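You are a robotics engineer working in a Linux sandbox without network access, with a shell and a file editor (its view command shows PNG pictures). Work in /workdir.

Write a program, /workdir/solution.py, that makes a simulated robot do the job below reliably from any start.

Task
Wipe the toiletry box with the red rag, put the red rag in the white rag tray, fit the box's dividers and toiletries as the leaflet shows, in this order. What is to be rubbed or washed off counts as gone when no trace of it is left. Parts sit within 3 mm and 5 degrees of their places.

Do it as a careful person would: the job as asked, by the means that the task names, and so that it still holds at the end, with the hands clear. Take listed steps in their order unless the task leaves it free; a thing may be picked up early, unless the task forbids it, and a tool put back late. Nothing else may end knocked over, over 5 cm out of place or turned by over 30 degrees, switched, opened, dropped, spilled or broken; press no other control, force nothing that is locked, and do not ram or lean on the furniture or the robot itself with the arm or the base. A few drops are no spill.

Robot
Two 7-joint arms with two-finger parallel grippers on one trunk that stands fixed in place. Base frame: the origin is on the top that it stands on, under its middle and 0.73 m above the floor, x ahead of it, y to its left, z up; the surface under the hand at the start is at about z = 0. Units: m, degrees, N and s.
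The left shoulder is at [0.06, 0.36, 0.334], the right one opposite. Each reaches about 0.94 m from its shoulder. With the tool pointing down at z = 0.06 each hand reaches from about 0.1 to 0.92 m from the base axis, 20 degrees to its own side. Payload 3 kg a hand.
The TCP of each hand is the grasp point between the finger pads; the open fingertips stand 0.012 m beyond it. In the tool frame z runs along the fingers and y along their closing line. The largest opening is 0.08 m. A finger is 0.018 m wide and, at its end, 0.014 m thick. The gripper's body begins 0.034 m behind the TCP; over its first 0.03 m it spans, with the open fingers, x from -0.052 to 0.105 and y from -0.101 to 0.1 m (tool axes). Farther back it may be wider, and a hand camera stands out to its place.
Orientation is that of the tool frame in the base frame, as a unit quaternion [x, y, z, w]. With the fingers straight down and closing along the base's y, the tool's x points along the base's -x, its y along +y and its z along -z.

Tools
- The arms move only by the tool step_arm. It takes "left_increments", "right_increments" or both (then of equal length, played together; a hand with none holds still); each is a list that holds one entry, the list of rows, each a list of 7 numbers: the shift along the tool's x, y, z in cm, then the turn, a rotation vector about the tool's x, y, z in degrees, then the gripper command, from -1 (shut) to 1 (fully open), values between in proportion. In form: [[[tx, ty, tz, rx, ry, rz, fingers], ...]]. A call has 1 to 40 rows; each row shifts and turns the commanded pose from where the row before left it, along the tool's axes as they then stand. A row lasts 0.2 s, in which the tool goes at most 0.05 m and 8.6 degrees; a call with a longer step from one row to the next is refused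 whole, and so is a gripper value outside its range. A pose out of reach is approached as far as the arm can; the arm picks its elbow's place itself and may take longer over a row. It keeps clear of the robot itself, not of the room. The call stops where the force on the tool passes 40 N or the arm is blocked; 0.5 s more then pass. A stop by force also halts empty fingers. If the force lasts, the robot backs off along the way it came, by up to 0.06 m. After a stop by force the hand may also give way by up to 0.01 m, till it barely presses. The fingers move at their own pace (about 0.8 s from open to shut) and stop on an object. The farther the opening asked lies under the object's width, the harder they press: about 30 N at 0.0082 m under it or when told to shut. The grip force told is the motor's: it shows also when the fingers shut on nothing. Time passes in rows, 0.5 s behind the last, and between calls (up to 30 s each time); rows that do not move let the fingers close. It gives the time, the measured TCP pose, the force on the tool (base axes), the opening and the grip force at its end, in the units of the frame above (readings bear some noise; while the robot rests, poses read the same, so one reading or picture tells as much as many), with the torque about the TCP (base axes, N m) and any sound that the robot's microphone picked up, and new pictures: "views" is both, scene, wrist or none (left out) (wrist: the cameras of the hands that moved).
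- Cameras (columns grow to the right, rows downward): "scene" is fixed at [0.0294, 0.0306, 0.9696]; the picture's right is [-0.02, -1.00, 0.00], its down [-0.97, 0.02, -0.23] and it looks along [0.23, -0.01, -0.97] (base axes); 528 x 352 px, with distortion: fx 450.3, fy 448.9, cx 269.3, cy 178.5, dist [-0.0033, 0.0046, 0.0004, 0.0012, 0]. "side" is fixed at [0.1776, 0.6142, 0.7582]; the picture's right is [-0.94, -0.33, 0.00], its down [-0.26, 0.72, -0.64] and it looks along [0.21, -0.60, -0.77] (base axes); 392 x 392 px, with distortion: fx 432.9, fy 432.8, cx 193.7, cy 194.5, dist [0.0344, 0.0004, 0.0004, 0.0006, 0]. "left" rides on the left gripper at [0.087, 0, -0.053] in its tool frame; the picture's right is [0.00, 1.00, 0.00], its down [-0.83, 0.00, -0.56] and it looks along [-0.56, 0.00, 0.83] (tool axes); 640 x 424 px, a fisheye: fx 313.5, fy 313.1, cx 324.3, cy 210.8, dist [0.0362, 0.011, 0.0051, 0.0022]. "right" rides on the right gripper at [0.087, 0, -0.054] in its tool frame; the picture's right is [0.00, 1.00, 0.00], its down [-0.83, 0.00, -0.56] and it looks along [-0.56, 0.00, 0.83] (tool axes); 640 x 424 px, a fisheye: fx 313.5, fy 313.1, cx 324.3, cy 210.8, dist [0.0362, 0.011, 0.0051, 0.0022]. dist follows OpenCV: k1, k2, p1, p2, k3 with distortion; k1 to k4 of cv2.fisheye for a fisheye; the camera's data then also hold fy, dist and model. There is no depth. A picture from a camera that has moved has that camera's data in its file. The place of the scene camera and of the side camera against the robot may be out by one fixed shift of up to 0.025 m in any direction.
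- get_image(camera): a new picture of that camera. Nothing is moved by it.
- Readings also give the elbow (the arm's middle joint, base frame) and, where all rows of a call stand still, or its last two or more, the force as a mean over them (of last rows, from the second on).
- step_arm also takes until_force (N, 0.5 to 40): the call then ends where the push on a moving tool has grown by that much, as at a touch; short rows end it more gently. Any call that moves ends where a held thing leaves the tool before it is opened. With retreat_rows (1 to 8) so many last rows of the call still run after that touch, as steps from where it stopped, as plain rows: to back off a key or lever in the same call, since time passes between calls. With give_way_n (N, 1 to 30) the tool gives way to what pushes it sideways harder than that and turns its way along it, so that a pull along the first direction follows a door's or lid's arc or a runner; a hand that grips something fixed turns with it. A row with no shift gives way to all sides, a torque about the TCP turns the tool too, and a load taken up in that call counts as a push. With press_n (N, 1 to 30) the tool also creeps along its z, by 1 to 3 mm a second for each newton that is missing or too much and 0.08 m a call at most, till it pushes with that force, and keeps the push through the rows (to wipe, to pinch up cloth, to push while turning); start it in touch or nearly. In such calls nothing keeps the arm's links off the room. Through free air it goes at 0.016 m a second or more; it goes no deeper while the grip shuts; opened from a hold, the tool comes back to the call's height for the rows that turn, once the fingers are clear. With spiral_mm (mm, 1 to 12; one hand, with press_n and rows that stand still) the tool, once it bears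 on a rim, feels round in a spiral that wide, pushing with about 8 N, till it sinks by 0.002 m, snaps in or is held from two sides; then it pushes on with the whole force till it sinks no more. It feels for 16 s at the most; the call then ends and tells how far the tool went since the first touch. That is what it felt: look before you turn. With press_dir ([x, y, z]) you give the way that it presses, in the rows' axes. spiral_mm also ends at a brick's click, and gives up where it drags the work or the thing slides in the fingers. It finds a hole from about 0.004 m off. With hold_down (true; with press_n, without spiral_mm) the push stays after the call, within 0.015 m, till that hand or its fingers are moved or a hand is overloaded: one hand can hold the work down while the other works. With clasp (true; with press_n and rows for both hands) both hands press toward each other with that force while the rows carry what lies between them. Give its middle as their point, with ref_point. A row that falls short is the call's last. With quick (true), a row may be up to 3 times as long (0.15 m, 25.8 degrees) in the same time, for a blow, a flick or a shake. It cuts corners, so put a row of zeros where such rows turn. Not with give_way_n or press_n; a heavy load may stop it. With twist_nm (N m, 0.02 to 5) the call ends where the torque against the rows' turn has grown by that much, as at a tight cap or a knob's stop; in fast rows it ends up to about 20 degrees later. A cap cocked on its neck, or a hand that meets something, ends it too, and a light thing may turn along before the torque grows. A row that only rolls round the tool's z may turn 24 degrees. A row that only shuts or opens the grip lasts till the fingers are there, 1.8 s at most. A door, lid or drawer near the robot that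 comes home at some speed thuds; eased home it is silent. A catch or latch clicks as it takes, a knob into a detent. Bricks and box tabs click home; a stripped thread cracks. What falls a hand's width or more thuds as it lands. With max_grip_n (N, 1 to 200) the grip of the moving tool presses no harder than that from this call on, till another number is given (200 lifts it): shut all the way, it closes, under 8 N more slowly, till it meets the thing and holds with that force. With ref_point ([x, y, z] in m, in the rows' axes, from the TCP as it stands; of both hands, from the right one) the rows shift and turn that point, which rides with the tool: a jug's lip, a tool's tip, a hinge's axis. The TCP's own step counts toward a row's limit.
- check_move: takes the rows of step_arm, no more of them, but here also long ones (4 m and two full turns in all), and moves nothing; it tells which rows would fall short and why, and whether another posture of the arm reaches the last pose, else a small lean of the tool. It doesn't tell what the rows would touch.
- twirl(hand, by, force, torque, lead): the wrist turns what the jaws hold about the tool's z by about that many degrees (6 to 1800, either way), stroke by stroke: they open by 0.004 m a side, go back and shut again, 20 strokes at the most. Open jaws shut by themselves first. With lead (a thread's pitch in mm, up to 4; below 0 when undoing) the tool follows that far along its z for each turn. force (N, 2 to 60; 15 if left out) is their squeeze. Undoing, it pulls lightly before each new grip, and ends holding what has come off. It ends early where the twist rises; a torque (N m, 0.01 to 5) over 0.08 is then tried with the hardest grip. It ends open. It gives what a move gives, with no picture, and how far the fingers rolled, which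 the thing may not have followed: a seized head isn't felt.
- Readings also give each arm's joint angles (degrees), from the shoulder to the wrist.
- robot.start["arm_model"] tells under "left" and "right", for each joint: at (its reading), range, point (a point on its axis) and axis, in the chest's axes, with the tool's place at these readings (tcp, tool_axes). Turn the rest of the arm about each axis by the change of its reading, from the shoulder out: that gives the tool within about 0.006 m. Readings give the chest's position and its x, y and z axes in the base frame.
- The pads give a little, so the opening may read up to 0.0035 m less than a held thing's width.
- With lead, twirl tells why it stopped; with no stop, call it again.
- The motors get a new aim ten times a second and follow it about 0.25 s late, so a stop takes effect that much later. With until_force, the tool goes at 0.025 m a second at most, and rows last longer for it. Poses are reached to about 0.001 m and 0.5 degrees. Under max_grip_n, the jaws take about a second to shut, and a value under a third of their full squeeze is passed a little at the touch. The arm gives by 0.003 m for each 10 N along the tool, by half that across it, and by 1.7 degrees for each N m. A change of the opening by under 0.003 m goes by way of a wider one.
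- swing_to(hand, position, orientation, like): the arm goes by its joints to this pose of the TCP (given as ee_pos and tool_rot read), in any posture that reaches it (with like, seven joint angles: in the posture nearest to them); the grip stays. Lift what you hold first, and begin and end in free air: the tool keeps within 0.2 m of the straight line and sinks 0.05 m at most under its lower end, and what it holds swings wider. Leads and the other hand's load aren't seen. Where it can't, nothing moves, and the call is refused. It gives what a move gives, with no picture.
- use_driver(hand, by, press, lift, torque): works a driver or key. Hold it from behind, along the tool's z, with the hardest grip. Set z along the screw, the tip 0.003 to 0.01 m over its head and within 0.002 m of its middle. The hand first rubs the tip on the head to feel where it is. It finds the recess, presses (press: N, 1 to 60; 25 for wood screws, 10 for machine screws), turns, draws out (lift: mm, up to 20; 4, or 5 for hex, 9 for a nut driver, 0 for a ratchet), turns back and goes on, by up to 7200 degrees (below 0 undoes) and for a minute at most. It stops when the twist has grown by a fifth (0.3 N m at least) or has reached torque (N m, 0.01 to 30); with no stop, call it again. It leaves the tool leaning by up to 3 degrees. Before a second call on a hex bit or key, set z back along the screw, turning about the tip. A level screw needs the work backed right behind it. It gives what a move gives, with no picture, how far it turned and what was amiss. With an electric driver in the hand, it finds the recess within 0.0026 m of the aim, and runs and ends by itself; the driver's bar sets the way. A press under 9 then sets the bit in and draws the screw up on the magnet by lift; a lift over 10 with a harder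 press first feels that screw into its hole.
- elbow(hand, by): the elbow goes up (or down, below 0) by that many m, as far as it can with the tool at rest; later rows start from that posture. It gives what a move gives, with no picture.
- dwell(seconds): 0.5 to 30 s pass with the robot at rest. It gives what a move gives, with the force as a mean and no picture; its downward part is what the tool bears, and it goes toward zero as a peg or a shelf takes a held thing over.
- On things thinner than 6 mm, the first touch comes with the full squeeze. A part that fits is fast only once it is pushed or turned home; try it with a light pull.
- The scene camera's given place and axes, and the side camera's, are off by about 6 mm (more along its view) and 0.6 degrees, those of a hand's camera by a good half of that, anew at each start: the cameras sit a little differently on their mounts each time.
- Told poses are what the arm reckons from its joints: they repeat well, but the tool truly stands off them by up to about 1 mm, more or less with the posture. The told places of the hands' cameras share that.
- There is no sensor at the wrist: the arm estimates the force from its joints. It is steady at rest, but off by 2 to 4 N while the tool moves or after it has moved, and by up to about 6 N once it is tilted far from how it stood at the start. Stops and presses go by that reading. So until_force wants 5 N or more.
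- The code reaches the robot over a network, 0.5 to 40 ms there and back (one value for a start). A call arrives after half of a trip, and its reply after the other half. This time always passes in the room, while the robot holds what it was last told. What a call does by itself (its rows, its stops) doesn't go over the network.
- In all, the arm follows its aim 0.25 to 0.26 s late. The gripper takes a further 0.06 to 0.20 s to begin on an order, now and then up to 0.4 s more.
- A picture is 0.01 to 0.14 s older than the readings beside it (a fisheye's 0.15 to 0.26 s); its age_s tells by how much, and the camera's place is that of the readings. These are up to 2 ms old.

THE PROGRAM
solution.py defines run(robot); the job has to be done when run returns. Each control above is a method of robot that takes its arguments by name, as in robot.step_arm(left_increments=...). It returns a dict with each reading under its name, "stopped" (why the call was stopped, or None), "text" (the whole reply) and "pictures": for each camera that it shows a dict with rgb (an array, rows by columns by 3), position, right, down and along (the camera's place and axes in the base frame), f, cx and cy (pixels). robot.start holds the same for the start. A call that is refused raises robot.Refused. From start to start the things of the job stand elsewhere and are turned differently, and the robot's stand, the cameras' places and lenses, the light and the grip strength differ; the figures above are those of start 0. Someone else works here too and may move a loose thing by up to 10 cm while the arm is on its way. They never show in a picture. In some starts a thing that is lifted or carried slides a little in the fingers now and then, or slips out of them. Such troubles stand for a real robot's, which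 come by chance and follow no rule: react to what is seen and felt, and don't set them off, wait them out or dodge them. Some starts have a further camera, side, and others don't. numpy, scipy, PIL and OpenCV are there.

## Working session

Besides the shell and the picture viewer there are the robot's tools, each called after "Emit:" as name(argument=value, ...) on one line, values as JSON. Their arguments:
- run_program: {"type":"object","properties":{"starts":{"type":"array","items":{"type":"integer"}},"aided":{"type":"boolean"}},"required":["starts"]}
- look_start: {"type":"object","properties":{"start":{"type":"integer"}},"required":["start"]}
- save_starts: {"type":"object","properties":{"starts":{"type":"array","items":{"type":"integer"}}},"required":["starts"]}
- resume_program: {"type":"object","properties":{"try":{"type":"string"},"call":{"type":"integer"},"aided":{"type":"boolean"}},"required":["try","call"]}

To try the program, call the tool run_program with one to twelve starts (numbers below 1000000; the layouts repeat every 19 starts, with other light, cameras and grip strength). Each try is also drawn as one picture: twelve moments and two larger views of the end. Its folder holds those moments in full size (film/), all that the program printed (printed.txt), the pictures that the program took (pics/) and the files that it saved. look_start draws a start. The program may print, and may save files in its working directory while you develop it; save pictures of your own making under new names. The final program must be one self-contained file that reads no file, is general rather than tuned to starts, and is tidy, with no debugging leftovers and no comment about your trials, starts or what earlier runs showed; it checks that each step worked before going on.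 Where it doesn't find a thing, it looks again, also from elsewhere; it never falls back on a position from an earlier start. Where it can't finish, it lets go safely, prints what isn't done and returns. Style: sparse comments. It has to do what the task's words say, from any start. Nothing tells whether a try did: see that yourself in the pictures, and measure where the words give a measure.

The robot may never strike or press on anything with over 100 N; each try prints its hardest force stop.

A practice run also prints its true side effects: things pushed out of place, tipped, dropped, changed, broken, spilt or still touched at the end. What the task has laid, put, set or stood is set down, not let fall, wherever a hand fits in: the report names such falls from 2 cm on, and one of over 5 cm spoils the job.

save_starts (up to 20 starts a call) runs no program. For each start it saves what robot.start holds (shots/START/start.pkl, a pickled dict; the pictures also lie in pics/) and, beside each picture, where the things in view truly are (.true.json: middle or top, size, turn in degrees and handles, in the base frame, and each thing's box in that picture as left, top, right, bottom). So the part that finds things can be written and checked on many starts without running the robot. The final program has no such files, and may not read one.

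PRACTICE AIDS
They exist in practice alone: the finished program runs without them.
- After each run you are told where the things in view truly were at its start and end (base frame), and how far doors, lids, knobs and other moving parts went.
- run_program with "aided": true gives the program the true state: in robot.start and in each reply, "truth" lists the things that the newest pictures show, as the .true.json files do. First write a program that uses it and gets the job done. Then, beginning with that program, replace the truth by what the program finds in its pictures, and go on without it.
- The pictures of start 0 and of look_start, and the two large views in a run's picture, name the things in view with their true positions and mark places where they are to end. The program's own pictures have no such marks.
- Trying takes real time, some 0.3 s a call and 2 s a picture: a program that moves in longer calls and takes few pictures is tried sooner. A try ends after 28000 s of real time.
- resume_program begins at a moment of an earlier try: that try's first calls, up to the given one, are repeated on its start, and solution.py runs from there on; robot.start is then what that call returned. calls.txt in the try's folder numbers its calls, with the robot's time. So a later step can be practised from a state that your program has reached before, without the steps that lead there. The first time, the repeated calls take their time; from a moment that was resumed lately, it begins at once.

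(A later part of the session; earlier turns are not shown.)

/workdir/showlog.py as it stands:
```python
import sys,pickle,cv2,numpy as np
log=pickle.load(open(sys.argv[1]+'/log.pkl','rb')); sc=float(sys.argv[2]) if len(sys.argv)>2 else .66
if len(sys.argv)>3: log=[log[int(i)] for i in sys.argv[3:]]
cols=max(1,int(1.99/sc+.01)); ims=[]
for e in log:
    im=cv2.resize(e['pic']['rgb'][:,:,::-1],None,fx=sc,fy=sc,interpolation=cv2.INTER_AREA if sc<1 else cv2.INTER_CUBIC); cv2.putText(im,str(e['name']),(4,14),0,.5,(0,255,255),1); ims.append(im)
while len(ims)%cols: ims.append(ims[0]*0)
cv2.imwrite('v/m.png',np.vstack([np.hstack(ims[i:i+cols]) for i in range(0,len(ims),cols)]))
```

Emit:
run_program(starts=[80,102,103,104,105,106,107,108,109,110,111,112])

```text
start 80: the program ran to its end; ended at 558 s after 306 calls; force stops 0; side effects: none; picture: runs/037_start80/film.png
truly, at the start (base frame, m): red rag middle [0.306, 0.362, 0.016], its own corners [[0.238, 0.418, 0.001], [0.245, 0.37, 0.001], [0.366, 0.278, 0.001], [0.37, 0.42, 0.002]], 42% lying open; toiletry box middle [0.205, 0.142, 0.04], turned -21.0 degrees; white rag tray top [0.44, 0.357, 0.004], turned -92.0 degrees; short divider middle [0.234, -0.012, 0.03], turned 4.0 degrees; short divider middle [0.237, -0.052, 0.03], turned 4.0 degrees; long divider middle [0.24, -0.092, 0.03], turned 4.0 degrees; toner bottle middle [0.187, -0.229, 0.069], turned 48.0 degrees; lotion bottle middle [0.396, -0.194, 0.055], turned 121.0 degrees; balm pot middle [0.419, 0.057, 0.034], turned -70.0 degrees; toiletry leaflet middle [0.629, 0.131, 0.133], turned -90.0 degrees; white rag tray middle [0.44, 0.357, 0.013], turned -92.0 degrees; ring peg middle [0.435, -0.27, 0.028], turned -90.0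 degrees; address label middle [0.28, 0.8, 0.075], turned -90.0 degrees; ring peg middle [0.435, -0.31, 0.028], turned -90.0 degrees; label feeder middle [0.306, 0.8, 0.038], turned -90.0 degrees
truly, at the end (base frame, m): red rag middle [0.437, 0.346, 0.024], its own corners [[0.398, 0.348, 0.005], [0.44, 0.334, 0.005], [0.468, 0.39, 0.012], [0.466, 0.391, 0.006]], 22% lying open; toiletry box middle [0.204, 0.144, 0.04], turned -21.0 degrees; white rag tray top [0.44, 0.357, 0.004], turned -92.0 degrees; short divider middle [0.236, 0.131, 0.028], turned 69.0 degrees; short divider middle [0.172, 0.157, 0.028], turned 69.0 degrees; long divider middle [0.204, 0.144, 0.028], turned -21.0 degrees; toner bottle middle [0.151, 0.2, 0.075], turned -22.0 degrees; lotion bottle middle [0.282, 0.149, 0.061], turned 115.0 degrees; balm pot middle [0.192, 0.113, 0.04], turned -81.0 degrees; low wall middle [0.29, -0.48, 0.049], turned 0.0 degrees; low wall middle [0.29, -0.44, 0.049], turned 0.0 degrees; drawer knob middle [0.435, -0.51, 0.028], turned 90.0 degrees; drawer knob middle [0.435, -0.463, 0.028], turned 90.0 degrees; low wall middle [0.29, -0.4, 0.049], turned 0.0 degrees; cubby base middle [0.382, -0.68, 0.009], turned -90.0 degrees; upper divider middle [0.29, -0.36, 0.068], turned 0.0 degrees
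clock 552, 51 pictures

start 102: the program ran to its end; ended at 650 s after 409 calls; force stops 0; side effects: none; picture: runs/037_start102/film.png
truly, at the start (base frame, m): red rag middle [0.305, 0.262, 0.016], its own corners [[0.238, 0.319, 0.001], [0.245, 0.27, 0.001], [0.369, 0.182, 0.001], [0.37, 0.32, 0.001]], 43% lying open; toiletry box middle [0.239, 0.001, 0.04], turned -179.0 degrees; white rag tray top [0.442, 0.251, 0.004], turned -91.0 degrees; short divider middle [0.249, -0.13, 0.03], turned 5.0 degrees; short divider middle [0.252, -0.169, 0.03], turned 5.0 degrees; long divider middle [0.255, -0.209, 0.03], turned 5.0 degrees; toner bottle middle [0.272, -0.288, 0.069], turned 159.0 degrees; lotion bottle middle [0.418, -0.214, 0.055], turned 14.0 degrees; balm pot middle [0.437, -0.104, 0.034], turned 68.0 degrees; toiletry leaflet middle [0.629, 0.03, 0.133], turned -90.0 degrees; white rag tray middle [0.442, 0.251, 0.013], turned -91.0 degrees; ring peg middle [0.435, -0.37, 0.028], turned -90.0 degrees; ring peg middle [0.435, -0.41, 0.028], turned -90.0 degrees; ring peg middle [0.435, -0.45, 0.028], turned -90.0 degrees; cubby leaflet middle [0.619, -0.58, 0.133], turned -90.0 degrees; tall side middle [0.29, -0.38, 0.081], turned 0.0 degrees
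truly, at the end (base frame, m): red rag middle [0.453, 0.242, 0.02], its own corners [[0.408, 0.224, 0.006], [0.508, 0.229, 0.014], [0.432, 0.309, 0.005], [0.403, 0.256, 0.007]], 26% lying open; toiletry box middle [0.24, 0.0, 0.04], turned -179.0 degrees; white rag tray top [0.442, 0.251, 0.004], turned -91.0 degrees; short divider middle [0.275, 0.001, 0.028], turned -89.0 degrees; short divider middle [0.206, -0.001, 0.028], turned 91.0 degrees; long divider middle [0.24, 0.0, 0.028], turned 1.0 degrees; toner bottle middle [0.31, -0.031, 0.075], turned 1.0 degrees; lotion bottle middle [0.171, -0.035, 0.061], turned -76.0 degrees; balm pot middle [0.24, 0.033, 0.04], turned 70.0 degrees; low wall middle [0.29, -0.58, 0.049], turned 0.0 degrees; low wall middle [0.29, -0.54, 0.049], turned 0.0 degrees; upper divider middle [0.29, -0.46, 0.068], turned 0.0 degrees; low wall middle [0.29, -0.5, 0.049], turned 0.0 degrees; tall side middle [0.29, -0.42, 0.081], turned 0.0 degrees; drawer knob middle [0.435, -0.563, 0.028], turned 90.0 degrees; drawer knob middle [0.435, -0.61, 0.028], turned 90.0 degrees
Trying again: the first short divider slid in the fingers
clock 646, 61 pictures

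start 103: the program ran to its end; ended at 537 s after 300 calls; force stops 0; side effects: none; picture: runs/037_start103/film.png
truly, at the start (base frame, m): red rag middle [0.305, 0.262, 0.017], its own corners [[0.24, 0.318, 0.001], [0.245, 0.27, 0.001], [0.364, 0.178, 0.001], [0.358, 0.334, 0.016]], 43% lying open; toiletry box middle [0.308, -0.008, 0.04], turned 180.0 degrees; white rag tray top [0.435, 0.265, 0.004], turned -90.0 degrees; short divider middle [0.346, -0.138, 0.03], turned 10.0 degrees; short divider middle [0.352, -0.177, 0.03], turned 10.0 degrees; long divider middle [0.359, -0.217, 0.03], turned 10.0 degrees; toner bottle middle [0.153, -0.164, 0.069], turned 39.0 degrees; lotion bottle middle [0.162, -0.245, 0.055], turned -120.0 degrees; balm pot middle [0.272, -0.312, 0.034], turned -77.0 degrees; toiletry leaflet middle [0.626, 0.003, 0.133], turned -89.0 degrees; ring peg middle [0.435, -0.37, 0.028], turned -90.0 degrees; ring peg middle [0.435, -0.41, 0.028], turned -90.0 degrees; ring peg middle [0.435, -0.45, 0.028], turned -90.0 degrees; cubby leaflet middle [0.619, -0.58, 0.133], turned -90.0 degrees; wedge key middle [0.436, -0.486, 0.024], turned 0.0 degrees; fittings block middle [0.435, -0.49, 0.011], turned -90.0 degrees
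truly, at the end (base frame, m): red rag middle [0.436, 0.255, 0.021], its own corners [[0.41, 0.265, 0.005], [0.471, 0.222, 0.005], [0.452, 0.324, 0.005], [0.398, 0.29, 0.005]], 27% lying open; toiletry box middle [0.31, -0.01, 0.04], turned 180.0 degrees; white rag tray top [0.435, 0.265, 0.004], turned -90.0 degrees; short divider middle [0.345, -0.01, 0.028], turned -90.0 degrees; short divider middle [0.276, -0.01, 0.028], turned -90.0 degrees; long divider middle [0.31, -0.01, 0.028], turned 0.0 degrees; toner bottle middle [0.381, -0.043, 0.075], turned -90.0 degrees; lotion bottle middle [0.24, -0.043, 0.061], turned 105.0 degrees; balm pot middle [0.311, 0.023, 0.04], turned -77.0 degrees; low wall middle [0.29, -0.58, 0.049], turned 0.0 degrees; low wall middle [0.29, -0.54, 0.049], turned 0.0 degrees; upper divider middle [0.29, -0.46, 0.068], turned 0.0 degrees; low wall middle [0.29, -0.5, 0.049], turned 0.0 degrees; tall side middle [0.29, -0.42, 0.081], turned 0.0 degrees; drawer knob middle [0.435, -0.563, 0.028], turned 90.0 degrees; drawer knob middle [0.435, -0.61, 0.028], turned 90.0 degrees
clock 532, 48 pictures

start 104: the program ran to its end; ended at 616 s after 335 calls; force stops 0; side effects: none; picture: runs/037_start104/film.png
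truly, at the start (base frame, m): red rag middle [0.305, 0.362, 0.017], its own corners [[0.24, 0.418, 0.001], [0.245, 0.37, 0.001], [0.364, 0.278, 0.001], [0.358, 0.434, 0.016]], 43% lying open; toiletry box middle [0.28, 0.119, 0.04], turned -90.0 degrees; white rag tray top [0.435, 0.365, 0.004], turned -90.0 degrees; short divider middle [0.224, -0.056, 0.03], turned -26.0 degrees; short divider middle [0.206, -0.092, 0.03], turned -26.0 degrees; long divider middle [0.189, -0.128, 0.03], turned -26.0 degrees; toner bottle middle [0.362, -0.208, 0.069], turned 10.0 degrees; lotion bottle middle [0.524, -0.155, 0.055], turned -6.0 degrees; balm pot middle [0.373, -0.097, 0.034], turned -45.0 degrees; toiletry leaflet middle [0.624, 0.123, 0.133], turned -88.0 degrees; white rag tray middle [0.435, 0.365, 0.013], turned -90.0 degrees; ring peg middle [0.435, -0.27, 0.028], turned -90.0 degrees; ring peg middle [0.435, -0.31, 0.028], turned -90.0 degrees; ring peg middle [0.435, -0.35, 0.028], turned -90.0 degrees; tall side middle [0.29, -0.28, 0.081], turned 0.0 degrees
truly, at the end (base frame, m): red rag middle [0.43, 0.358, 0.021], its own corners [[0.414, 0.399, 0.005], [0.43, 0.297, 0.005], [0.495, 0.374, 0.005], [0.43, 0.393, 0.005]], 28% lying open; toiletry box middle [0.28, 0.117, 0.04], turned -90.0 degrees; white rag tray top [0.435, 0.365, 0.004], turned -90.0 degrees; short divider middle [0.28, 0.082, 0.028], turned 180.0 degrees; short divider middle [0.28, 0.151, 0.028], turned 180.0 degrees; long divider middle [0.28, 0.117, 0.028], turned 90.0 degrees; toner bottle middle [0.313, 0.188, 0.075], turned -1.0 degrees; lotion bottle middle [0.314, 0.046, 0.061], turned -66.0 degrees; balm pot middle [0.246, 0.117, 0.04], turned -50.0 degrees; low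 wall middle [0.29, -0.48, 0.049], turned 0.0 degrees; low wall middle [0.29, -0.44, 0.049], turned 0.0 degrees; drawer knob middle [0.435, -0.51, 0.028], turned 90.0 degrees; drawer knob middle [0.435, -0.463, 0.028], turned 90.0 degrees; low wall middle [0.29, -0.4, 0.049], turned 0.0 degrees; cubby base middle [0.382, -0.68, 0.009], turned -90.0 degrees; upper divider middle [0.29, -0.36, 0.068], turned 0.0 degrees
Trying again: the long divider slipped out
clock 610, 56 pictures

start 105: the program ran to its end; ended at 509 s after 279 calls; force stops 0; side effects: none; picture: runs/037_start105/film.png
truly, at the start (base frame, m): red rag middle [0.305, 0.362, 0.017], its own corners [[0.24, 0.418, 0.001], [0.245, 0.37, 0.001], [0.364, 0.278, 0.001], [0.357, 0.434, 0.016]], 43% lying open; toiletry box middle [0.255, 0.161, 0.04], turned 12.0 degrees; white rag tray top [0.435, 0.365, 0.004], turned -90.0 degrees; short divider middle [0.29, -0.016, 0.03], turned 1.0 degrees; short divider middle [0.291, -0.056, 0.03], turned 1.0 degrees; long divider middle [0.292, -0.096, 0.03], turned 1.0 degrees; toner bottle middle [0.418, -0.198, 0.069], turned 139.0 degrees; lotion bottle middle [0.38, 0.027, 0.055], turned -83.0 degrees; balm pot middle [0.156, -0.159, 0.034], turned 148.0 degrees; toiletry leaflet middle [0.628, 0.09, 0.133], turned -90.0 degrees; white rag tray middle [0.435, 0.365, 0.013], turned -90.0 degrees; divider holder middle [0.291, -0.056, 0.01], turned 1.0 degrees
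truly, at the end (base frame, m): red rag middle [0.421, 0.355, 0.023], its own corners [[0.419, 0.329, 0.005], [0.445, 0.327, 0.005], [0.499, 0.388, 0.007], [0.394, 0.405, 0.005]], 25% lying open; toiletry box middle [0.254, 0.162, 0.04], turned 12.0 degrees; white rag tray top [0.435, 0.365, 0.004], turned -90.0 degrees; short divider middle [0.22, 0.155, 0.028], turned 102.0 degrees; short divider middle [0.287, 0.169, 0.028], turned -78.0 degrees; long divider middle [0.254, 0.162, 0.028], turned 12.0 degrees; toner bottle middle [0.178, 0.18, 0.075], turned 11.0 degrees; lotion bottle middle [0.315, 0.209, 0.061], turned -160.0 degrees; balm pot middle [0.261, 0.129, 0.04], turned 101.0 degrees; low wall middle [0.29, -0.48, 0.049], turned 0.0 degrees; low wall middle [0.29, -0.44, 0.049], turned 0.0 degrees; drawer knob middle [0.435, -0.51, 0.028], turned 90.0 degrees; drawer knob middle [0.435, -0.463, 0.028], turned 90.0 degrees; low wall middle [0.29, -0.4, 0.049], turned 0.0 degrees; cubby base middle [0.382, -0.68, 0.009], turned -90.0 degrees; upper divider middle [0.29, -0.36, 0.068], turned 0.0 degrees
clock 505, 48 pictures

start 106: the program ran to its end; ended at 559 s after 344 calls; force stops 0; side effects: none; picture: runs/037_start106/film.png
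truly, at the start (base frame, m): red rag middle [0.305, 0.262, 0.017], its own corners [[0.24, 0.318, 0.001], [0.245, 0.27, 0.001], [0.365, 0.178, 0.001], [0.358, 0.334, 0.016]], 43% lying open; toiletry box middle [0.319, 0.033, 0.04], turned -82.0 degrees; white rag tray top [0.435, 0.265, 0.004], turned -90.0 degrees; short divider middle [0.291, -0.147, 0.03], turned -9.0 degrees; short divider middle [0.284, -0.187, 0.03], turned -9.0 degrees; long divider middle [0.278, -0.226, 0.03], turned -9.0 degrees; toner bottle middle [0.357, -0.314, 0.069], turned -44.0 degrees; lotion bottle middle [0.11, -0.234, 0.055], turned -32.0 degrees; balm pot middle [0.447, -0.221, 0.034], turned 109.0 degrees; toiletry leaflet middle [0.624, 0.009, 0.133], turned -90.0 degrees; white rag tray middle [0.435, 0.265, 0.013], turned -90.0 degrees; ring peg middle [0.435, -0.37, 0.028], turned -90.0 degrees; ring peg middle [0.435, -0.41, 0.028], turned -90.0 degrees; ring peg middle [0.435, -0.45, 0.028], turned -90.0 degrees
truly, at the end (base frame, m): red rag middle [0.43, 0.279, 0.024], its own corners [[0.419, 0.262, 0.005], [0.395, 0.269, 0.005], [0.449, 0.217, 0.005], [0.478, 0.248, 0.007]], 24% lying open; toiletry box middle [0.321, 0.035, 0.04], turned -82.0 degrees; white rag tray top [0.435, 0.265, 0.004], turned -90.0 degrees; short divider middle [0.316, 0.068, 0.028], turned 8.0 degrees; short divider middle [0.326, 0.0, 0.028], turned 8.0 degrees; long divider middle [0.321, 0.034, 0.028], turned 98.0 degrees; toner bottle middle [0.344, 0.109, 0.075], turned -82.0 degrees; lotion bottle middle [0.364, -0.031, 0.061], turned -62.0 degrees; balm pot middle [0.288, 0.029, 0.04], turned 73.0 degrees; low wall middle [0.29, -0.58, 0.049], turned 0.0 degrees; low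 wall middle [0.29, -0.54, 0.049], turned 0.0 degrees; upper divider middle [0.29, -0.46, 0.068], turned 0.0 degrees; low wall middle [0.29, -0.5, 0.049], turned 0.0 degrees; tall side middle [0.29, -0.42, 0.081], turned 0.0 degrees; drawer knob middle [0.435, -0.563, 0.028], turned 90.0 degrees; drawer knob middle [0.435, -0.61, 0.028], turned 90.0 degrees
Trying again: the lotion bottle slipped out
clock 555, 55 pictures

start 107: the program ran to its end; ended at 573 s after 386 calls; force stops 0; side effects: none; picture: runs/037_start107/film.png
truly, at the start (base frame, m): red rag middle [0.305, 0.262, 0.016], its own corners [[0.237, 0.318, 0.001], [0.245, 0.27, 0.001], [0.368, 0.18, 0.001], [0.371, 0.318, 0.001]], 42% lying open; toiletry box middle [0.268, 0.004, 0.04], turned -14.0 degrees; white rag tray top [0.442, 0.291, 0.004], turned -94.0 degrees; short divider middle [0.238, -0.137, 0.03], turned 3.0 degrees; short divider middle [0.241, -0.177, 0.03], turned 3.0 degrees; long divider middle [0.243, -0.217, 0.03], turned 3.0 degrees; toner bottle middle [0.458, -0.17, 0.069], turned -83.0 degrees; lotion bottle middle [0.452, -0.242, 0.055], turned -95.0 degrees; balm pot middle [0.192, -0.289, 0.034], turned -60.0 degrees; white rag tray middle [0.442, 0.291, 0.013], turned -94.0 degrees; toiletry leaflet middle [0.623, -0.035, 0.133], turned -91.0 degrees; ring peg middle [0.435, -0.37, 0.028], turned -90.0 degrees; ring peg middle [0.435, -0.41, 0.028], turned -90.0 degrees; tall side middle [0.29, -0.38, 0.081], turned 0.0 degrees; ring peg middle [0.435, -0.45, 0.028], turned -90.0 degrees; tall side middle [0.29, -0.42, 0.081], turned 0.0 degrees
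truly, at the end (base frame, m): red rag middle [0.428, 0.304, 0.024], its own corners [[0.465, 0.31, 0.005], [0.4, 0.337, 0.005], [0.396, 0.248, 0.031], [0.486, 0.283, 0.005]], 23% lying open; toiletry box middle [0.269, 0.007, 0.04], turned -14.0 degrees; white rag tray top [0.442, 0.291, 0.004], turned -94.0 degrees; short divider middle [0.235, 0.015, 0.028], turned -104.0 degrees; short divider middle [0.302, -0.001, 0.028], turned 76.0 degrees; long divider middle [0.269, 0.007, 0.028], turned -14.0 degrees; toner bottle middle [0.209, 0.055, 0.075], turned -14.0 degrees; lotion bottle middle [0.346, 0.021, 0.061], turned -139.0 degrees; balm pot middle [0.26, -0.026, 0.04], turned -59.0 degrees; low wall middle [0.29, -0.58, 0.049], turned 0.0 degrees; low wall middle [0.29, -0.54, 0.049], turned 0.0 degrees; upper divider middle [0.29, -0.46, 0.068], turned 0.0 degrees; low wall middle [0.29, -0.5, 0.049], turned 0.0 degrees; tall side middle [0.29, -0.42, 0.081], turned 0.0 degrees; drawer knob middle [0.435, -0.563, 0.028], turned 90.0 degrees; drawer knob middle [0.435, -0.61, 0.028], turned 90.0 degrees
clock 568, 50 pictures

start 108: the program ran to its end; ended at 549 s after 299 calls; force stops 0; side effects: none; picture: runs/037_start108/film.png
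truly, at the start (base frame, m): red rag middle [0.305, 0.262, 0.017], its own corners [[0.24, 0.318, 0.001], [0.245, 0.27, 0.001], [0.364, 0.178, 0.001], [0.358, 0.334, 0.016]], 43% lying open; toiletry box middle [0.214, 0.042, 0.04], turned -138.0 degrees; white rag tray top [0.435, 0.265, 0.004], turned -90.0 degrees; short divider middle [0.297, -0.142, 0.03], turned 0.0 degrees; short divider middle [0.297, -0.182, 0.03], turned 0.0 degrees; long divider middle [0.296, -0.222, 0.03], turned 0.0 degrees; toner bottle middle [0.485, -0.057, 0.069], turned -109.0 degrees; lotion bottle middle [0.504, -0.311, 0.055], turned -163.0 degrees; balm pot middle [0.408, -0.281, 0.034], turned -9.0 degrees; white rag tray middle [0.435, 0.265, 0.013], turned -90.0 degrees; toiletry leaflet middle [0.627, 0.049, 0.133], turned -89.0 degrees; ring peg middle [0.435, -0.37, 0.028], turned -90.0 degrees; ring peg middle [0.435, -0.41, 0.028], turned -90.0 degrees; divider holder middle [0.297, -0.182, 0.01], turned 0.0 degrees; tall side middle [0.29, -0.38, 0.081], turned 0.0 degrees; ring peg middle [0.435, -0.45, 0.028], turned -90.0 degrees
truly, at the end (base frame, m): red rag middle [0.444, 0.25, 0.022], its own corners [[0.421, 0.234, 0.005], [0.454, 0.23, 0.007], [0.43, 0.306, 0.005], [0.422, 0.307, 0.007]], 22% lying open; toiletry box middle [0.213, 0.042, 0.04], turned -138.0 degrees; white rag tray top [0.435, 0.265, 0.004], turned -90.0 degrees; short divider middle [0.188, 0.019, 0.028], turned 132.0 degrees; short divider middle [0.239, 0.065, 0.028], turned 132.0 degrees; long divider middle [0.214, 0.042, 0.028], turned 42.0 degrees; toner bottle middle [0.287, 0.065, 0.075], turned -138.0 degrees; lotion bottle middle [0.183, -0.028, 0.061], turned 74.0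 degrees; balm pot middle [0.191, 0.067, 0.04], turned -70.0 degrees; low wall middle [0.29, -0.58, 0.049], turned 0.0 degrees; low wall middle [0.29, -0.54, 0.049], turned 0.0 degrees; upper divider middle [0.29, -0.46, 0.068], turned 0.0 degrees; low wall middle [0.29, -0.5, 0.049], turned 0.0 degrees; tall side middle [0.29, -0.42, 0.081], turned 0.0 degrees; drawer knob middle [0.435, -0.563, 0.028], turned 90.0 degrees; drawer knob middle [0.435, -0.61, 0.028], turned 90.0 degrees
clock 544, 52 pictures

start 109: the program ran to its end; ended at 551 s after 315 calls; force stops 0; side effects: none; picture: runs/037_start109/film.png
truly, at the start (base frame, m): red rag middle [0.255, 0.162, 0.017], its own corners [[0.19, 0.218, 0.001], [0.195, 0.17, 0.001], [0.314, 0.078, 0.001], [0.308, 0.234, 0.016]], 43% lying open; toiletry box middle [0.198, -0.045, 0.04], turned -83.0 degrees; white rag tray top [0.385, 0.165, 0.004], turned -90.0 degrees; short divider middle [0.258, -0.24, 0.03], turned 28.0 degrees; short divider middle [0.277, -0.275, 0.03], turned 28.0 degrees; long divider middle [0.296, -0.31, 0.03], turned 28.0 degrees; toner bottle middle [0.351, -0.123, 0.069], turned 145.0 degrees; lotion bottle middle [0.132, -0.22, 0.055], turned 76.0 degrees; balm pot middle [0.441, -0.35, 0.034], turned -8.0 degrees; toiletry leaflet middle [0.571, -0.049, 0.133], turned -91.0 degrees; ring peg middle [0.385, -0.47, 0.028], turned -90.0 degrees; white rag tray middle [0.385, 0.165, 0.013], turned -90.0 degrees; ring peg middle [0.385, -0.51, 0.028], turned -90.0 degrees; ring peg middle [0.385, -0.55, 0.028], turned -90.0 degrees; divider holder middle [0.277, -0.275, 0.01], turned 28.0 degrees; tall side middle [0.24, -0.48, 0.081], turned 0.0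 degrees
truly, at the end (base frame, m): red rag middle [0.369, 0.162, 0.024], its own corners [[0.374, 0.21, 0.005], [0.348, 0.143, 0.005], [0.402, 0.105, 0.005], [0.444, 0.176, 0.005]], 30% lying open; toiletry box middle [0.198, -0.047, 0.04], turned -83.0 degrees; white rag tray top [0.385, 0.165, 0.004], turned -90.0 degrees; short divider middle [0.194, -0.013, 0.028], turned -173.0 degrees; short divider middle [0.202, -0.082, 0.028], turned -173.0 degrees; long divider middle [0.198, -0.048, 0.028], turned 97.0 degrees; toner bottle middle [0.223, 0.026, 0.075], turned 97.0 degrees; lotion bottle middle [0.238, -0.113, 0.061], turned 52.0 degrees; balm pot middle [0.164, -0.051, 0.04], turned 43.0 degrees; upper divider middle [0.24, -0.56, 0.068], turned 0.0 degrees; tall side middle [0.24, -0.52, 0.081], turned 0.0 degrees; tall side middle [0.24, -0.48, 0.081], turned 0.0 degrees; low wall middle [0.24, -0.6, 0.049], turned 0.0 degrees; low wall middle [0.24, -0.64, 0.049], turned 0.0 degrees; ring peg middle [0.385, -0.55, 0.028], turned -90.0 degrees; wedge key middle [0.386, -0.586, 0.024], turned 0.0 degrees
clock 547, 52 pictures

start 110: the program ran to its end; ended at 661 s after 304 calls; force stops 0; side effects: none; picture: runs/037_start110/film.png
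truly, at the start (base frame, m): red rag middle [0.305, 0.262, 0.016], its own corners [[0.237, 0.318, 0.001], [0.245, 0.27, 0.001], [0.367, 0.179, 0.001], [0.366, 0.333, 0.001]], 43% lying open; toiletry box middle [0.27, 0.03, 0.04], turned -92.0 degrees; white rag tray top [0.445, 0.243, 0.004], turned -91.0 degrees; short divider middle [0.278, -0.149, 0.03], turned 4.0 degrees; short divider middle [0.281, -0.188, 0.03], turned 4.0 degrees; long divider middle [0.284, -0.228, 0.03], turned 4.0 degrees; toner bottle middle [0.424, -0.172, 0.069], turned 43.0 degrees; lotion bottle middle [0.497, -0.207, 0.055], turned -178.0 degrees; balm pot middle [0.344, -0.302, 0.034], turned -126.0 degrees; light switch rocker middle [0.734, 0.35, 0.463], turned to 7.0 degrees (shut -7.0, open 7.0); toiletry leaflet middle [0.631, 0.079, 0.133], turned -90.0 degrees; ring peg middle [0.435, -0.37, 0.028], turned -90.0 degrees; white rag tray middle [0.445, 0.243, 0.013], turned -91.0 degrees; ring peg middle [0.435, -0.41, 0.028], turned -90.0 degrees; ring peg middle [0.435, -0.45, 0.028], turned -90.0 degrees; cubby leaflet middle [0.619, -0.58, 0.133], turned -90.0 degrees
truly, at the end (base frame, m): red rag middle [0.434, 0.26, 0.024], its own corners [[0.432, 0.301, 0.016], [0.406, 0.287, 0.007], [0.427, 0.179, 0.005], [0.446, 0.24, 0.005]], 28% lying open; toiletry box middle [0.273, 0.031, 0.04], turned -92.0 degrees; white rag tray top [0.445, 0.243, 0.004], turned -91.0 degrees; short divider middle [0.274, 0.065, 0.028], turned -2.0 degrees; short divider middle [0.272, -0.004, 0.028], turned 178.0 degrees; long divider middle [0.284, -0.229, 0.03], turned 4.0 degrees; toner bottle middle [0.424, -0.172, 0.069], turned 43.0 degrees; lotion bottle middle [0.497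, -0.207, 0.055], turned -178.0 degrees; balm pot middle [0.344, -0.302, 0.034], turned -126.0 degrees; low wall middle [0.29, -0.58, 0.049], turned 0.0 degrees; low wall middle [0.29, -0.54, 0.049], turned 0.0 degrees; upper divider middle [0.29, -0.46, 0.068], turned 0.0 degrees; low wall middle [0.29, -0.5, 0.049], turned 0.0 degrees; tall side middle [0.29, -0.42, 0.081], turned 0.0 degrees; drawer knob middle [0.435, -0.563, 0.028], turned 90.0 degrees; drawer knob middle [0.435, -0.61, 0.028], turned 90.0 degrees
truly, parts that move: light switch rocker turns from -7 (shut) to 7 (open) degrees: 7 at the start, 7 to 7 on the way, 7 at the end
Trying again: the second short divider is not home
Stopped: the second short divider is not to be found. Not done: fit the second short divider; fit the long divider; fit the balm pot; fit the lotion bottle; fit the toner bottle; check the balm pot; check the lotion bottle
clock 644, 65 pictures

start 111: the program ran to its end; ended at 490 s after 239 calls; force stops 2, the hardest at 40 N; side effects: none; picture: runs/037_start111/film.png
truly, at the start (base frame, m): red rag middle [0.305, 0.262, 0.017], its own corners [[0.24, 0.318, 0.001], [0.245, 0.27, 0.001], [0.364, 0.178, 0.001], [0.358, 0.334, 0.016]], 43% lying open; toiletry box middle [0.258, 0.046, 0.04], turned -96.0 degrees; white rag tray top [0.435, 0.265, 0.004], turned -90.0 degrees; short divider middle [0.35, -0.141, 0.03], turned -24.0 degrees; short divider middle [0.334, -0.177, 0.03], turned -24.0 degrees; long divider middle [0.317, -0.213, 0.03], turned -24.0 degrees; toner bottle middle [0.414, -0.041, 0.069], turned -22.0 degrees; lotion bottle middle [0.463, -0.291, 0.055], turned 54.0 degrees; balm pot middle [0.334, -0.314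, 0.034], turned -97.0 degrees; toiletry leaflet middle [0.629, 0.03, 0.133], turned -90.0 degrees; white rag tray middle [0.435, 0.265, 0.013], turned -90.0 degrees; divider holder middle [0.334, -0.177, 0.01], turned -24.0 degrees; ring peg middle [0.435, -0.37, 0.028], turned -90.0 degrees; ring peg middle [0.435, -0.41, 0.028], turned -90.0 degrees; ring peg middle [0.435, -0.45, 0.028], turned -90.0 degrees; tall side middle [0.29, -0.38, 0.081], turned 0.0 degrees
truly, at the end (base frame, m): red rag middle [0.441, 0.277, 0.021], its own corners [[0.481, 0.272, 0.008], [0.444, 0.335, 0.009], [0.434, 0.214, 0.005], [0.472, 0.242, 0.006]], 26% lying open; toiletry box middle [0.258, 0.046, 0.04], turned -96.0 degrees; white rag tray top [0.435, 0.265, 0.004], turned -90.0 degrees; short divider middle [0.255, 0.012, 0.028], turned -6.0 degrees; short divider middle [0.262, 0.08, 0.028], turned 174.0 degrees; long divider middle [0.258, 0.046, 0.028], turned 84.0 degrees; toner bottle middle [0.414, -0.041, 0.069], turned -22.0 degrees; lotion bottle middle [0.463, -0.291, 0.055], turned 54.0 degrees; balm pot middle [0.411, 0.089, 0.034], turned -43.0 degrees; low wall middle [0.29, -0.58, 0.049], turned 0.0 degrees; low wall middle [0.29, -0.54, 0.049], turned 0.0 degrees; upper divider middle [0.29, -0.46, 0.068], turned 0.0 degrees; low wall middle [0.29, -0.5, 0.049], turned 0.0 degrees; tall side middle [0.29, -0.42, 0.081], turned 0.0 degrees; drawer knob middle [0.435, -0.563, 0.028], turned 90.0 degrees; drawer knob middle [0.435, -0.61, 0.028], turned 90.0 degrees
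Trying again: the box is not where it was
Trying again: the other hand cannot take over the balm pot
Trying again: the other hand cannot take over the balm pot
Trying again: the other hand cannot take over the balm pot
Trying again: the other hand cannot take over the balm pot
Trying again: the other hand cannot take over the balm pot
Trying again: the other hand cannot take over the balm pot
Trying again: the other hand cannot take over the balm pot
Trying again: the other hand cannot take over the balm pot
Stopped: too many tries. Not done: fit the balm pot; fit the lotion bottle; fit the toner bottle; check the balm pot; check the lotion bottle
clock 456, 42 pictures

start 112: the program ran to its end; ended at 584 s after 328 calls; force stops 0; side effects: none; picture: runs/037_start112/film.png
truly, at the start (base frame, m): red rag middle [0.255, 0.362, 0.017], its own corners [[0.19, 0.418, 0.001], [0.195, 0.37, 0.001], [0.314, 0.278, 0.001], [0.308, 0.434, 0.016]], 43% lying open; toiletry box middle [0.235, 0.121, 0.04], turned -87.0 degrees; white rag tray top [0.385, 0.365, 0.004], turned -90.0 degrees; short divider middle [0.13, -0.038, 0.03], turned -1.0 degrees; short divider middle [0.129, -0.078, 0.03], turned -1.0 degrees; long divider middle [0.129, -0.118, 0.03], turned -1.0 degrees; toner bottle middle [0.372, 0.101, 0.069], turned -130.0 degrees; lotion bottle middle [0.287, -0.077, 0.055], turned -106.0 degrees; balm pot middle [0.457, -0.174, 0.034], turned 133.0 degrees; toiletry leaflet middle [0.573, 0.106, 0.133], turned -88.0 degrees; white rag tray middle [0.385, 0.365, 0.013], turned -90.0 degrees; ring peg middle [0.385, -0.27, 0.028], turned -90.0 degrees; ring peg middle [0.385, -0.31, 0.028], turned -90.0 degrees; address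 label middle [0.23, 0.8, 0.075], turned -90.0 degrees; label feeder middle [0.256, 0.8, 0.038], turned -90.0 degrees
truly, at the end (base frame, m): red rag middle [0.395, 0.371, 0.024], its own corners [[0.436, 0.341, 0.005], [0.419, 0.415, 0.005], [0.323, 0.339, 0.005], [0.408, 0.338, 0.006]], 27% lying open; toiletry box middle [0.236, 0.118, 0.04], turned -88.0 degrees; white rag tray top [0.385, 0.365, 0.004], turned -90.0 degrees; short divider middle [0.235, 0.153, 0.028], turned -178.0 degrees; short divider middle [0.238, 0.084, 0.028], turned -178.0 degrees; long divider middle [0.236, 0.119, 0.028], turned -88.0 degrees; toner bottle middle [0.267, 0.19, 0.075], turned -179.0 degrees; lotion bottle middle [0.273, 0.049, 0.061], turned -104.0 degrees; balm pot middle [0.204, 0.117, 0.04], turned 135.0 degrees; drawer knob middle [0.385, -0.51, 0.028], turned 90.0 degrees; low wall middle [0.24, -0.48, 0.049], turned 0.0 degrees; drawer knob middle [0.385, -0.463, 0.028], turned 90.0 degrees; low wall middle [0.24, -0.44, 0.049], turned 0.0 degrees; cubby base middle [0.332, -0.68, 0.009], turned -90.0 degrees; cubby leaflet middle [0.569, -0.48, 0.133], turned -90.0 degrees; low wall middle [0.24, -0.4, 0.049], turned 0.0 degrees
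Trying again: the first short divider slid in the fingers
clock 580, 54 pictures
```

```bash
cd /workdir && awk '/===== second short/{f=1} f' runs/037_start110/trace.txt | grep -v '^   check' | cut -c1-190 | head -70
```

```text
===== second short divider
t280 snap 19 look_at<view left [ 320.8 -146.   207.5] [ 4. 34.  0.] w79.6 
     confirm second short divider   -> True -
     locate second short divider   -> True -
     confirm long divider   -> True -
     locate long divider   -> True -
     confirm balm pot   -> True -
     locate balm pot   -> True -
t282 snap 20 pick<fit left [ 278.5 -148.4   81.9] [ 4.1 10.  -0. ] w24.6 
     confirm second short divider  -> True -
     grasp second short divider left [ 278. -149.   38.] [ 4. 10. -0.] grip [ 0.  0. 29.] [ 0. 10.  0.] w 0.006
t285   play left 1 {'until_force': 12} [ 277.9 -148.4   38.2] F [-0.9  0.1  0.8] w24.6 
t287 snap 21 grasp<grasp left [ 278.5 -149.1   38.5] [ 3.8 10.  -0. ] w5.5 HELD second short divider -
     width 5.5 F [0.  0.4 1.3]
t292 snap 22 sight<bring left [273.   64.6 185.2] [-1.9 10.   0.5] w5.5 HELD second short divider -
     update  -> True - off [ 0. -0. -0.]
     confirm toiletry box    -> True -
t297   play left 2 {'until_force': 10} [270.8  65.  119.5] F [-1.   0.5 -0.7] w5.5 
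t297 snap 23 sight<bring left [270.8  65.  119.5] [-2.4  9.7  0.1] w5.5 HELD second short divider -
     update  -> True - off [-0. -0.  0.]
     confirm toiletry box    -> True -
t317   play left 3 {'until_force': 10} [275.  65.  67.] F [ 0.1 -1.1  1. ] w5.5 
t317 snap 24 sight<feel_in left [275.  65.  67.] [-2.1  9.3 -0. ] w5.5 HELD second short divider -
     update  -> True - off [-0. -0.  0.]
     confirm toiletry box    -> True -
t321   play left 1 {'until_force': 12} [274.5  65.1  36. ] F [-0.7 -0.5  1.7] w5.9 stopped in row 1 (left hand): the force on the tool changed by as much as was asked; the c
     slide_down   -> True 
t327   play left 10 {'until_force': 10} [276.2  65.2  63.8] F [-1.3  0.2  1.7] w0.0 stopped in row 8 (left hand): the force on the tool changed by as much as was asked; the c
t329   play left 5 {'until_force': 20} [276.3  65.   63.9] F [-1.  -0.5  1.7] w0.0 stopped in row 5 (left hand): the force on the tool changed by as much as was asked; the c
     push_home  second short divider -> 0.002014071636329162 
PRINT Trying again: the second short divider is not home
===== second short divider
     park  ->  left [-22.5 -27.1   0.5 139.7  -2.7  81.9 -11.8]
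t344 snap 25 look_at<view right [233.2  67.3 207. ] [177.4  34.    0. ] w80.0 
     confirm second short divider   -> False -
     locate second short divider   -> False -
t350 snap 26 look_at<view right [263.8  40.5 207. ] [63.1 34.   0. ] w80.0 
t353 snap 27 look_at<view right [364.9 106.2 206.9] [63.1 34.   0. ] w80.0 
t355 snap 28 look_at<view right [256.2 160.9 207.4] [63.1 34.   0. ] w80.0 
     confirm toiletry box   -> True -
     locate toiletry box   -> True -
     locate_fallen second short divider   -> False - at [276.  66.  22.]
     examine second short divider  -> False 
t372 snap 29 survey<search right [ 402.6 -219.7  358.2] [ 0. 34.  0.] w80.0 
t375 snap 30 survey<search right [341.   20.  327.4] [ 0. 34.  0.] w80.0 
     park  ->  right [-15.4 -27.6 -19.1 138.8  -9.8  82.6  -3.4]
t381 snap 31 survey<search left [402.  360.2 357.2] [ 0. 34.  0.] w0.0 
t397 snap 32 look_at<view left [255.5 -14.1 208.7] [-62.3  34.    0. ] w79.6 
t400 snap 33 look_at<view left [ 252.3 -135.   206.9] [-62.3  34.    0. ] w79.6 
t402 snap 34 look_at<view left [359.4 -79.1 207.1] [-62.3  34.    0. ] w79.6 
     confirm toiletry box   -> True -
     locate toiletry box   -> True -
     locate_fallen second short divider   -> False - at [270. -39.  22.]
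     examine second short divider  -> False 
     park  ->  left [-22.6 -26.8   0.7 139.4  -2.7  82.2 -11.3]
t423 snap 35 look_at<view right [262.8  78.  205.5] [65.1 34.   0. ] w80.0 
t426 snap 36 look_at<view right [363.1 148.7 207.1] [65.1 34.   0. ] w80.0 
t428 snap 37 look_at<view right [253.1 199.7 208.2] [65.1 34.   0. ] w80.0 
     confirm toiletry box   -> True -
     locate toiletry box   -> True -
     locate_fallen second short divider   -> False - at [276. 104.  22.]
     examine second short divider  -> False 
t445 snap 38 survey<search right [ 461.6 -300.7  337.1] [ 0. 34.  0.] w80.0 
t447 snap 39 survey<search right [400.7 -58.9 307. ] [ 0. 34.  0.] w80.0 
     park  ->  right [-14.6 -27.4 -19.3 138.2 -10.4  83.1  -3.1]
t454 snap 40 survey<search left [461.5 279.5 337.6] [ 0. 34.  0.] w79.6 
t470 snap 41 look_at<view left [302.5 -82.  206.1] [-61.3  34.    0. ] w79.6 
t472 snap 42 look_at<view left [ 299.8 -204.1  207.5] [-61.3  34.    0. ] w79.6 
t474 snap 43 look_at<view left [ 406.8 -146.3  207.4] [-61.3  34.    0. ] w79.6 
     confirm toiletry box   -> True -
```

```bash
cd /workdir && awk '/===== balm/{f=1} f' runs/037_start111/trace.txt | cut -c1-230 | head -70
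```

```text
===== balm pot
     park  ->  left [-22.9 -27.3   0.8 139.7  -2.9  82.2 -11.6]
t423 snap 32 look_at<view right [ 333.2 -271.7  207.4] [90. 34.  0.] w80.0 
     confirm balm pot   -> True -
     locate balm pot   -> True -
     confirm lotion bottle   -> True -
     locate lotion bottle   -> True -
t426 snap 33 pick<fit right [ 333.6 -314.1   99.1] [90. 58.  0.] w64.0 
     confirm balm pot  -> True -
     grasp balm pot right [ 334. -315.   64.] [90. 58.  0.] grip [ 0.  0. 64.] [ 0. 58.  0.] w 0.046
t428   play right 1 {'until_force': 12} [ 333.5 -314.9   64.7] F [ 1.3 -3.8 -0.5] w64.0 
     width 44.5 F [ 1.  -4.7 -0.3]
t440 snap 34 sight<bring right [226.2  50.8 220.1] [-5.8 57.9  0.8] w43.9 HELD balm pot -
     confirm toiletry box    -> False -
t442 snap 35 look_at<view right [301.1  43.8 207.6] [-5.8 34.   0. ] w43.9 HELD balm pot -
     confirm toiletry box   -> True -
     locate toiletry box   -> True -
t445 snap 36 sight<bring right [225.5  50.3 220.8] [-4.9 58.2  0.8] w43.9 HELD balm pot -
     confirm toiletry box    -> False -
t447 snap 37 look_at<view right [298.9  42.9 207.1] [-4.9 34.   0. ] w43.9 HELD balm pot -
     confirm toiletry box   -> True -
     locate toiletry box   -> True -
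t450 snap 38 sight<bring right [225.6  50.3 219.9] [-34.6  57.9   0.8] w43.9 HELD balm pot -
     confirm toiletry box    -> False -
t452 snap 39 look_at<view right [291.6  23.6 207.2] [-34.6  34.    0. ] w43.9 HELD balm pot -
     confirm toiletry box   -> True -
     locate toiletry box   -> True -
t454 snap 40 sight<bring right [224.8  49.8 220.2] [-34.8  57.8   0.6] w43.9 HELD balm pot -
     confirm toiletry box    -> False -
t456 snap 41 look_at<view right [292.1  23.8 207.4] [-34.8  34.    0. ] w43.9 HELD balm pot -
     confirm toiletry box   -> True -
     locate toiletry box   -> True -
PRINT Trying again: the box is not where it was
PRINT Trying again: the other hand cannot take over the balm pot
PRINT Trying again: the other hand cannot take over the balm pot
PRINT Trying again: the other hand cannot take over the balm pot
PRINT Trying again: the other hand cannot take over the balm pot
PRINT Trying again: the other hand cannot take over the balm pot
PRINT Trying again: the other hand cannot take over the balm pot
PRINT Trying again: the other hand cannot take over the balm pot
PRINT Trying again: the other hand cannot take over the balm pot
PRINT Stopped: too many tries. Not done: fit the balm pot; fit the lotion bottle; fit the toner bottle; check the balm pot; check the lotion bottle
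t479   play right 2 {'until_force': 8} [441.5  65.1  74.9] F [ 0.6 -1.6 -0.2] w43.5 
t480   play right 6 {'until_force': 6} [441.3  65.4  74.9] F [ 1.  -0.6 -1.3] w43.5 stopped in row 3 (right hand): the force on the tool changed by as much as was asked; the 
     park  ->  right [-40.7 -25.7   3.4 138.8  -1.7  81.3 -12.2]
```

```bash
cd /workdir && awk '/===== balm/{exit} {print}' runs/037_start111/trace.txt | grep -n -i 'force on the tool passed\|40 N\|stopped' | grep -v 'as much as was asked' | cut -c1-260; grep -n -B6 -A8 -i ' 40\b.*N\|passe' runs/037_start111/trace.txt | cut -c1-200 | head -60; grep -i -n 'stop' runs/037_start111/calls.txt | head -20; python showlog.py runs/037_start111 0.8 34 35 38 39
```

```text
162:t399   play left 24 {'press_n': 7} [258.   46.3  47.2] F [-1.  -1.6  0.3] w5.5 stopped in row 24 (left hand): the force on the tool passed its limit at 40 N (the reading
163:t400   play left 1 {'until_force': 12} [258.1  46.7  46.4] F [0.3 1.2 0.3] w5.5 stopped in row 1 (left hand): the force on the tool passed its limit at 40 N (the readings
138-     confirm toner bottle   -> True -
139-     locate toner bottle   -> True -
140-t340 snap 26 pick<fit left [ 317.8 -212.4   82.1] [-204.2    0.     0. ] w24.3 
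141-     confirm long divider  -> True -
142-     grasp long divider left [ 318. -212.   40.] [-204.    0.    0.] grip [ 0.  0. 33.] [0. 0. 0.] w 0.006
143-t343   play left 1 {'until_force': 12} [ 318.3 -212.3   40. ] F [2.1 0.2 2.1] w24.3 
144:t346 snap 27 grasp<grasp left [ 318.4 -211.9   40.3] [-204.4    0.     0. ] w5.5 HELD long divider -
145-     width 5.5 F [ 1.1 -1.3  0. ]
146-t353 snap 28 sight<bring left [259.3  48.6 188.1] [-96.2   0.    0. ] w5.5 HELD long divider -
147-     update  -> True - off [0. 0. 0.]
148-     confirm toiletry box    -> True -
149-t359   play left 2 {'until_force': 10} [255.3  47.4 122.5] F [ 1.4 -0.3  1. ] w5.5 
150-t359 snap 29 sight<bring left [255.3  47.4 122.5] [-95.7  -0.4  -0.3] w5.5 HELD long divider -
151-     update  -> True - off [0. 0. 0.]
152-     confirm toiletry box    -> True -
--
156-     confirm toiletry box    -> True -
157-t391   play left 1 {'until_force': 12} [259.  47.  60.] F [ 0.2 -0.8  2.1] w5.5 stopped in row 1 (left hand): the force on the tool changed by as much as was asked; the c
158-t392   play left 1 {'until_force': 12} [259.   47.1  59.3] F [ 2.  -0.8  0.8] w5.5 stopped in row 1 (left hand): the force on the tool changed by as much as was asked; the c
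159-t392 snap 31 sight<slide_down left [259.   47.1  59.3] [-96.   -0.7   0.2] w5.5 HELD long divider -
160-     update  -> True - off [0. 0. 0.]
161-     confirm toiletry box    -> False -
162:t399   play left 24 {'press_n': 7} [258.   46.3  47.2] F [-1.  -1.6  0.3] w5.5 stopped in row 24 (left hand): the force on the tool passed its limit at 40 N (the reading
163:t400   play left 1 {'until_force': 12} [258.1  46.7  46.4] F [0.3 1.2 0.3] w5.5 stopped in row 1 (left hand): the force on the tool passed its limit at 40 N (the readings
164-     slide_down   -> True 
165-t407   play left 16 {'until_force': 10} [260.4  48.3  62.4] F [-0.1  0.6  2.6] w0.0 stopped in row 14 (left hand): the force on the tool changed by as much as was asked; the 
166-     push_home  long divider -> 0.0009630022466339747 
167-===== balm pot
168-     park  ->  left [-22.9 -27.3   0.8 139.7  -2.9  82.2 -11.6]
169-t423 snap 32 look_at<view right [ 333.2 -271.7  207.4] [90. 34.  0.] w80.0 
170-     confirm balm pot   -> True -
171-     locate balm pot   -> True -
--
188-     locate toiletry box   -> True -
189-t450 snap 38 sight<bring right [225.6  50.3 219.9] [-34.6  57.9   0.8] w43.9 HELD balm pot -
190-     confirm toiletry box    -> False -
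191-t452 snap 39 look_at<view right [291.6  23.6 207.2] [-34.6  34.    0. ] w43.9 HELD balm pot -
192-     confirm toiletry box   -> True -
193-     locate toiletry box   -> True -
194:t454 snap 40 sight<bring right [224.8  49.8 220.2] [-34.8  57.8   0.6] w43.9 HELD balm pot -
195-     confirm toiletry box    -> False -
196-t456 snap 41 look_at<view right [292.1  23.8 207.4] [-34.8  34.    0. ] w43.9 HELD balm pot -
197-     confirm toiletry box   -> True -
198-     locate toiletry box   -> True -
199-PRINT Trying again: the box is not where it was
200-PRINT Trying again: the other hand cannot take over the balm pot
201-PRINT Trying again: the other hand cannot take over the balm pot
202-PRINT Trying again: the other hand cannot take over the balm pot
```

View /workdir/v/m.png

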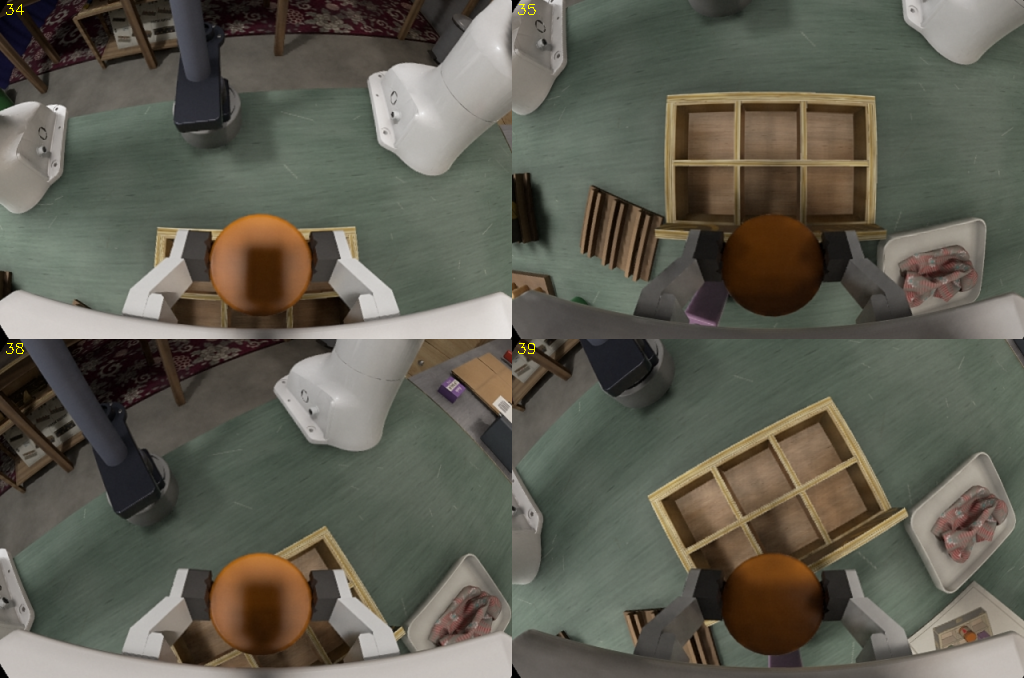

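```bash
cd /workdir && for d in runs/03[2457]_*; do grep -H -B4 -A3 "play .* 24 {'press_n': 7}" $d/trace.txt | grep 'play\|slide_down ' | cut -c6-170; done | head -60; echo; grep -h 'push_home' runs/03[2457]_*/trace.txt | awk '{k=$2; if($2!="long")k="short"; printf "%s %.1f\n",k,$NF*1000}' | sort -k1,1 -k2,2n | awk '{a[$1]=a[$1]" "$2} END{for(k in a)print k,a[k]}'
```

```text
037_start111/trace.txt-t392   play left 1 {'until_force': 12} [259.   47.1  59.3] F [ 2.  -0.8  0.8] w5.5 stopped in row 1 (left hand): the force on the tool changed
037_start111/trace.txt-t392 snap 31 sight<slide_down left [259.   47.1  59.3] [-96.   -0.7   0.2] w5.5 HELD long divider -
037_start111/trace.txt:t399   play left 24 {'press_n': 7} [258.   46.3  47.2] F [-1.  -1.6  0.3] w5.5 stopped in row 24 (left hand): the force on the tool passed its
037_start111/trace.txt-t400   play left 1 {'until_force': 12} [258.1  46.7  46.4] F [0.3 1.2 0.3] w5.5 stopped in row 1 (left hand): the force on the tool passed its
037_start111/trace.txt-     slide_down   -> True 
037_start111/trace.txt-t407   play left 16 {'until_force': 10} [260.4  48.3  62.4] F [-0.1  0.6  2.6] w0.0 stopped in row 14 (left hand): the force on the tool chang

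short  -1.1 -0.5 -0.2 -0.2 -0.2 -0.1 -0.1 -0.0 0.0 0.1 0.1 0.1 0.2 0.2 0.2 0.3 0.3 0.3 0.3 0.3 0.3 0.4 0.4 0.4 0.4 0.4 0.4 0.4 0.4 0.4 0.4 0.4 0.5 0.5 0.5 0.5 0.5 0.5 0.5 0.5 0.5 0.6 0.6 0.6 0.6 0.6 0.6 0.6 0.6 0.7 0.7 0.7 0.7 0.8 0.8 0.8 0.8 0.8 0.8 0.8 0.8 0.9 0.9 0.9 0.9 0.9 0.9 0.9 1.0 1.0 1.0 1.0 1.0 1.0 1.0 1.0 1.1 1.1 1.1 1.1 1.2 1.2 1.2 1.3 1.3 1.4 1.5 1.7 2.0 2.0
long  -0.4 -0.4 -0.1 -0.0 0.0 0.2 0.3 0.3 0.3 0.3 0.3 0.4 0.4 0.4 0.4 0.5 0.5 0.5 0.5 0.5 0.5 0.6 0.6 0.6 0.7 0.7 0.8 0.8 0.8 0.8 0.8 0.8 0.8 0.9 0.9 0.9 1.0 1.1 1.1 1.3 1.4 1.4 1.4 1.5
```

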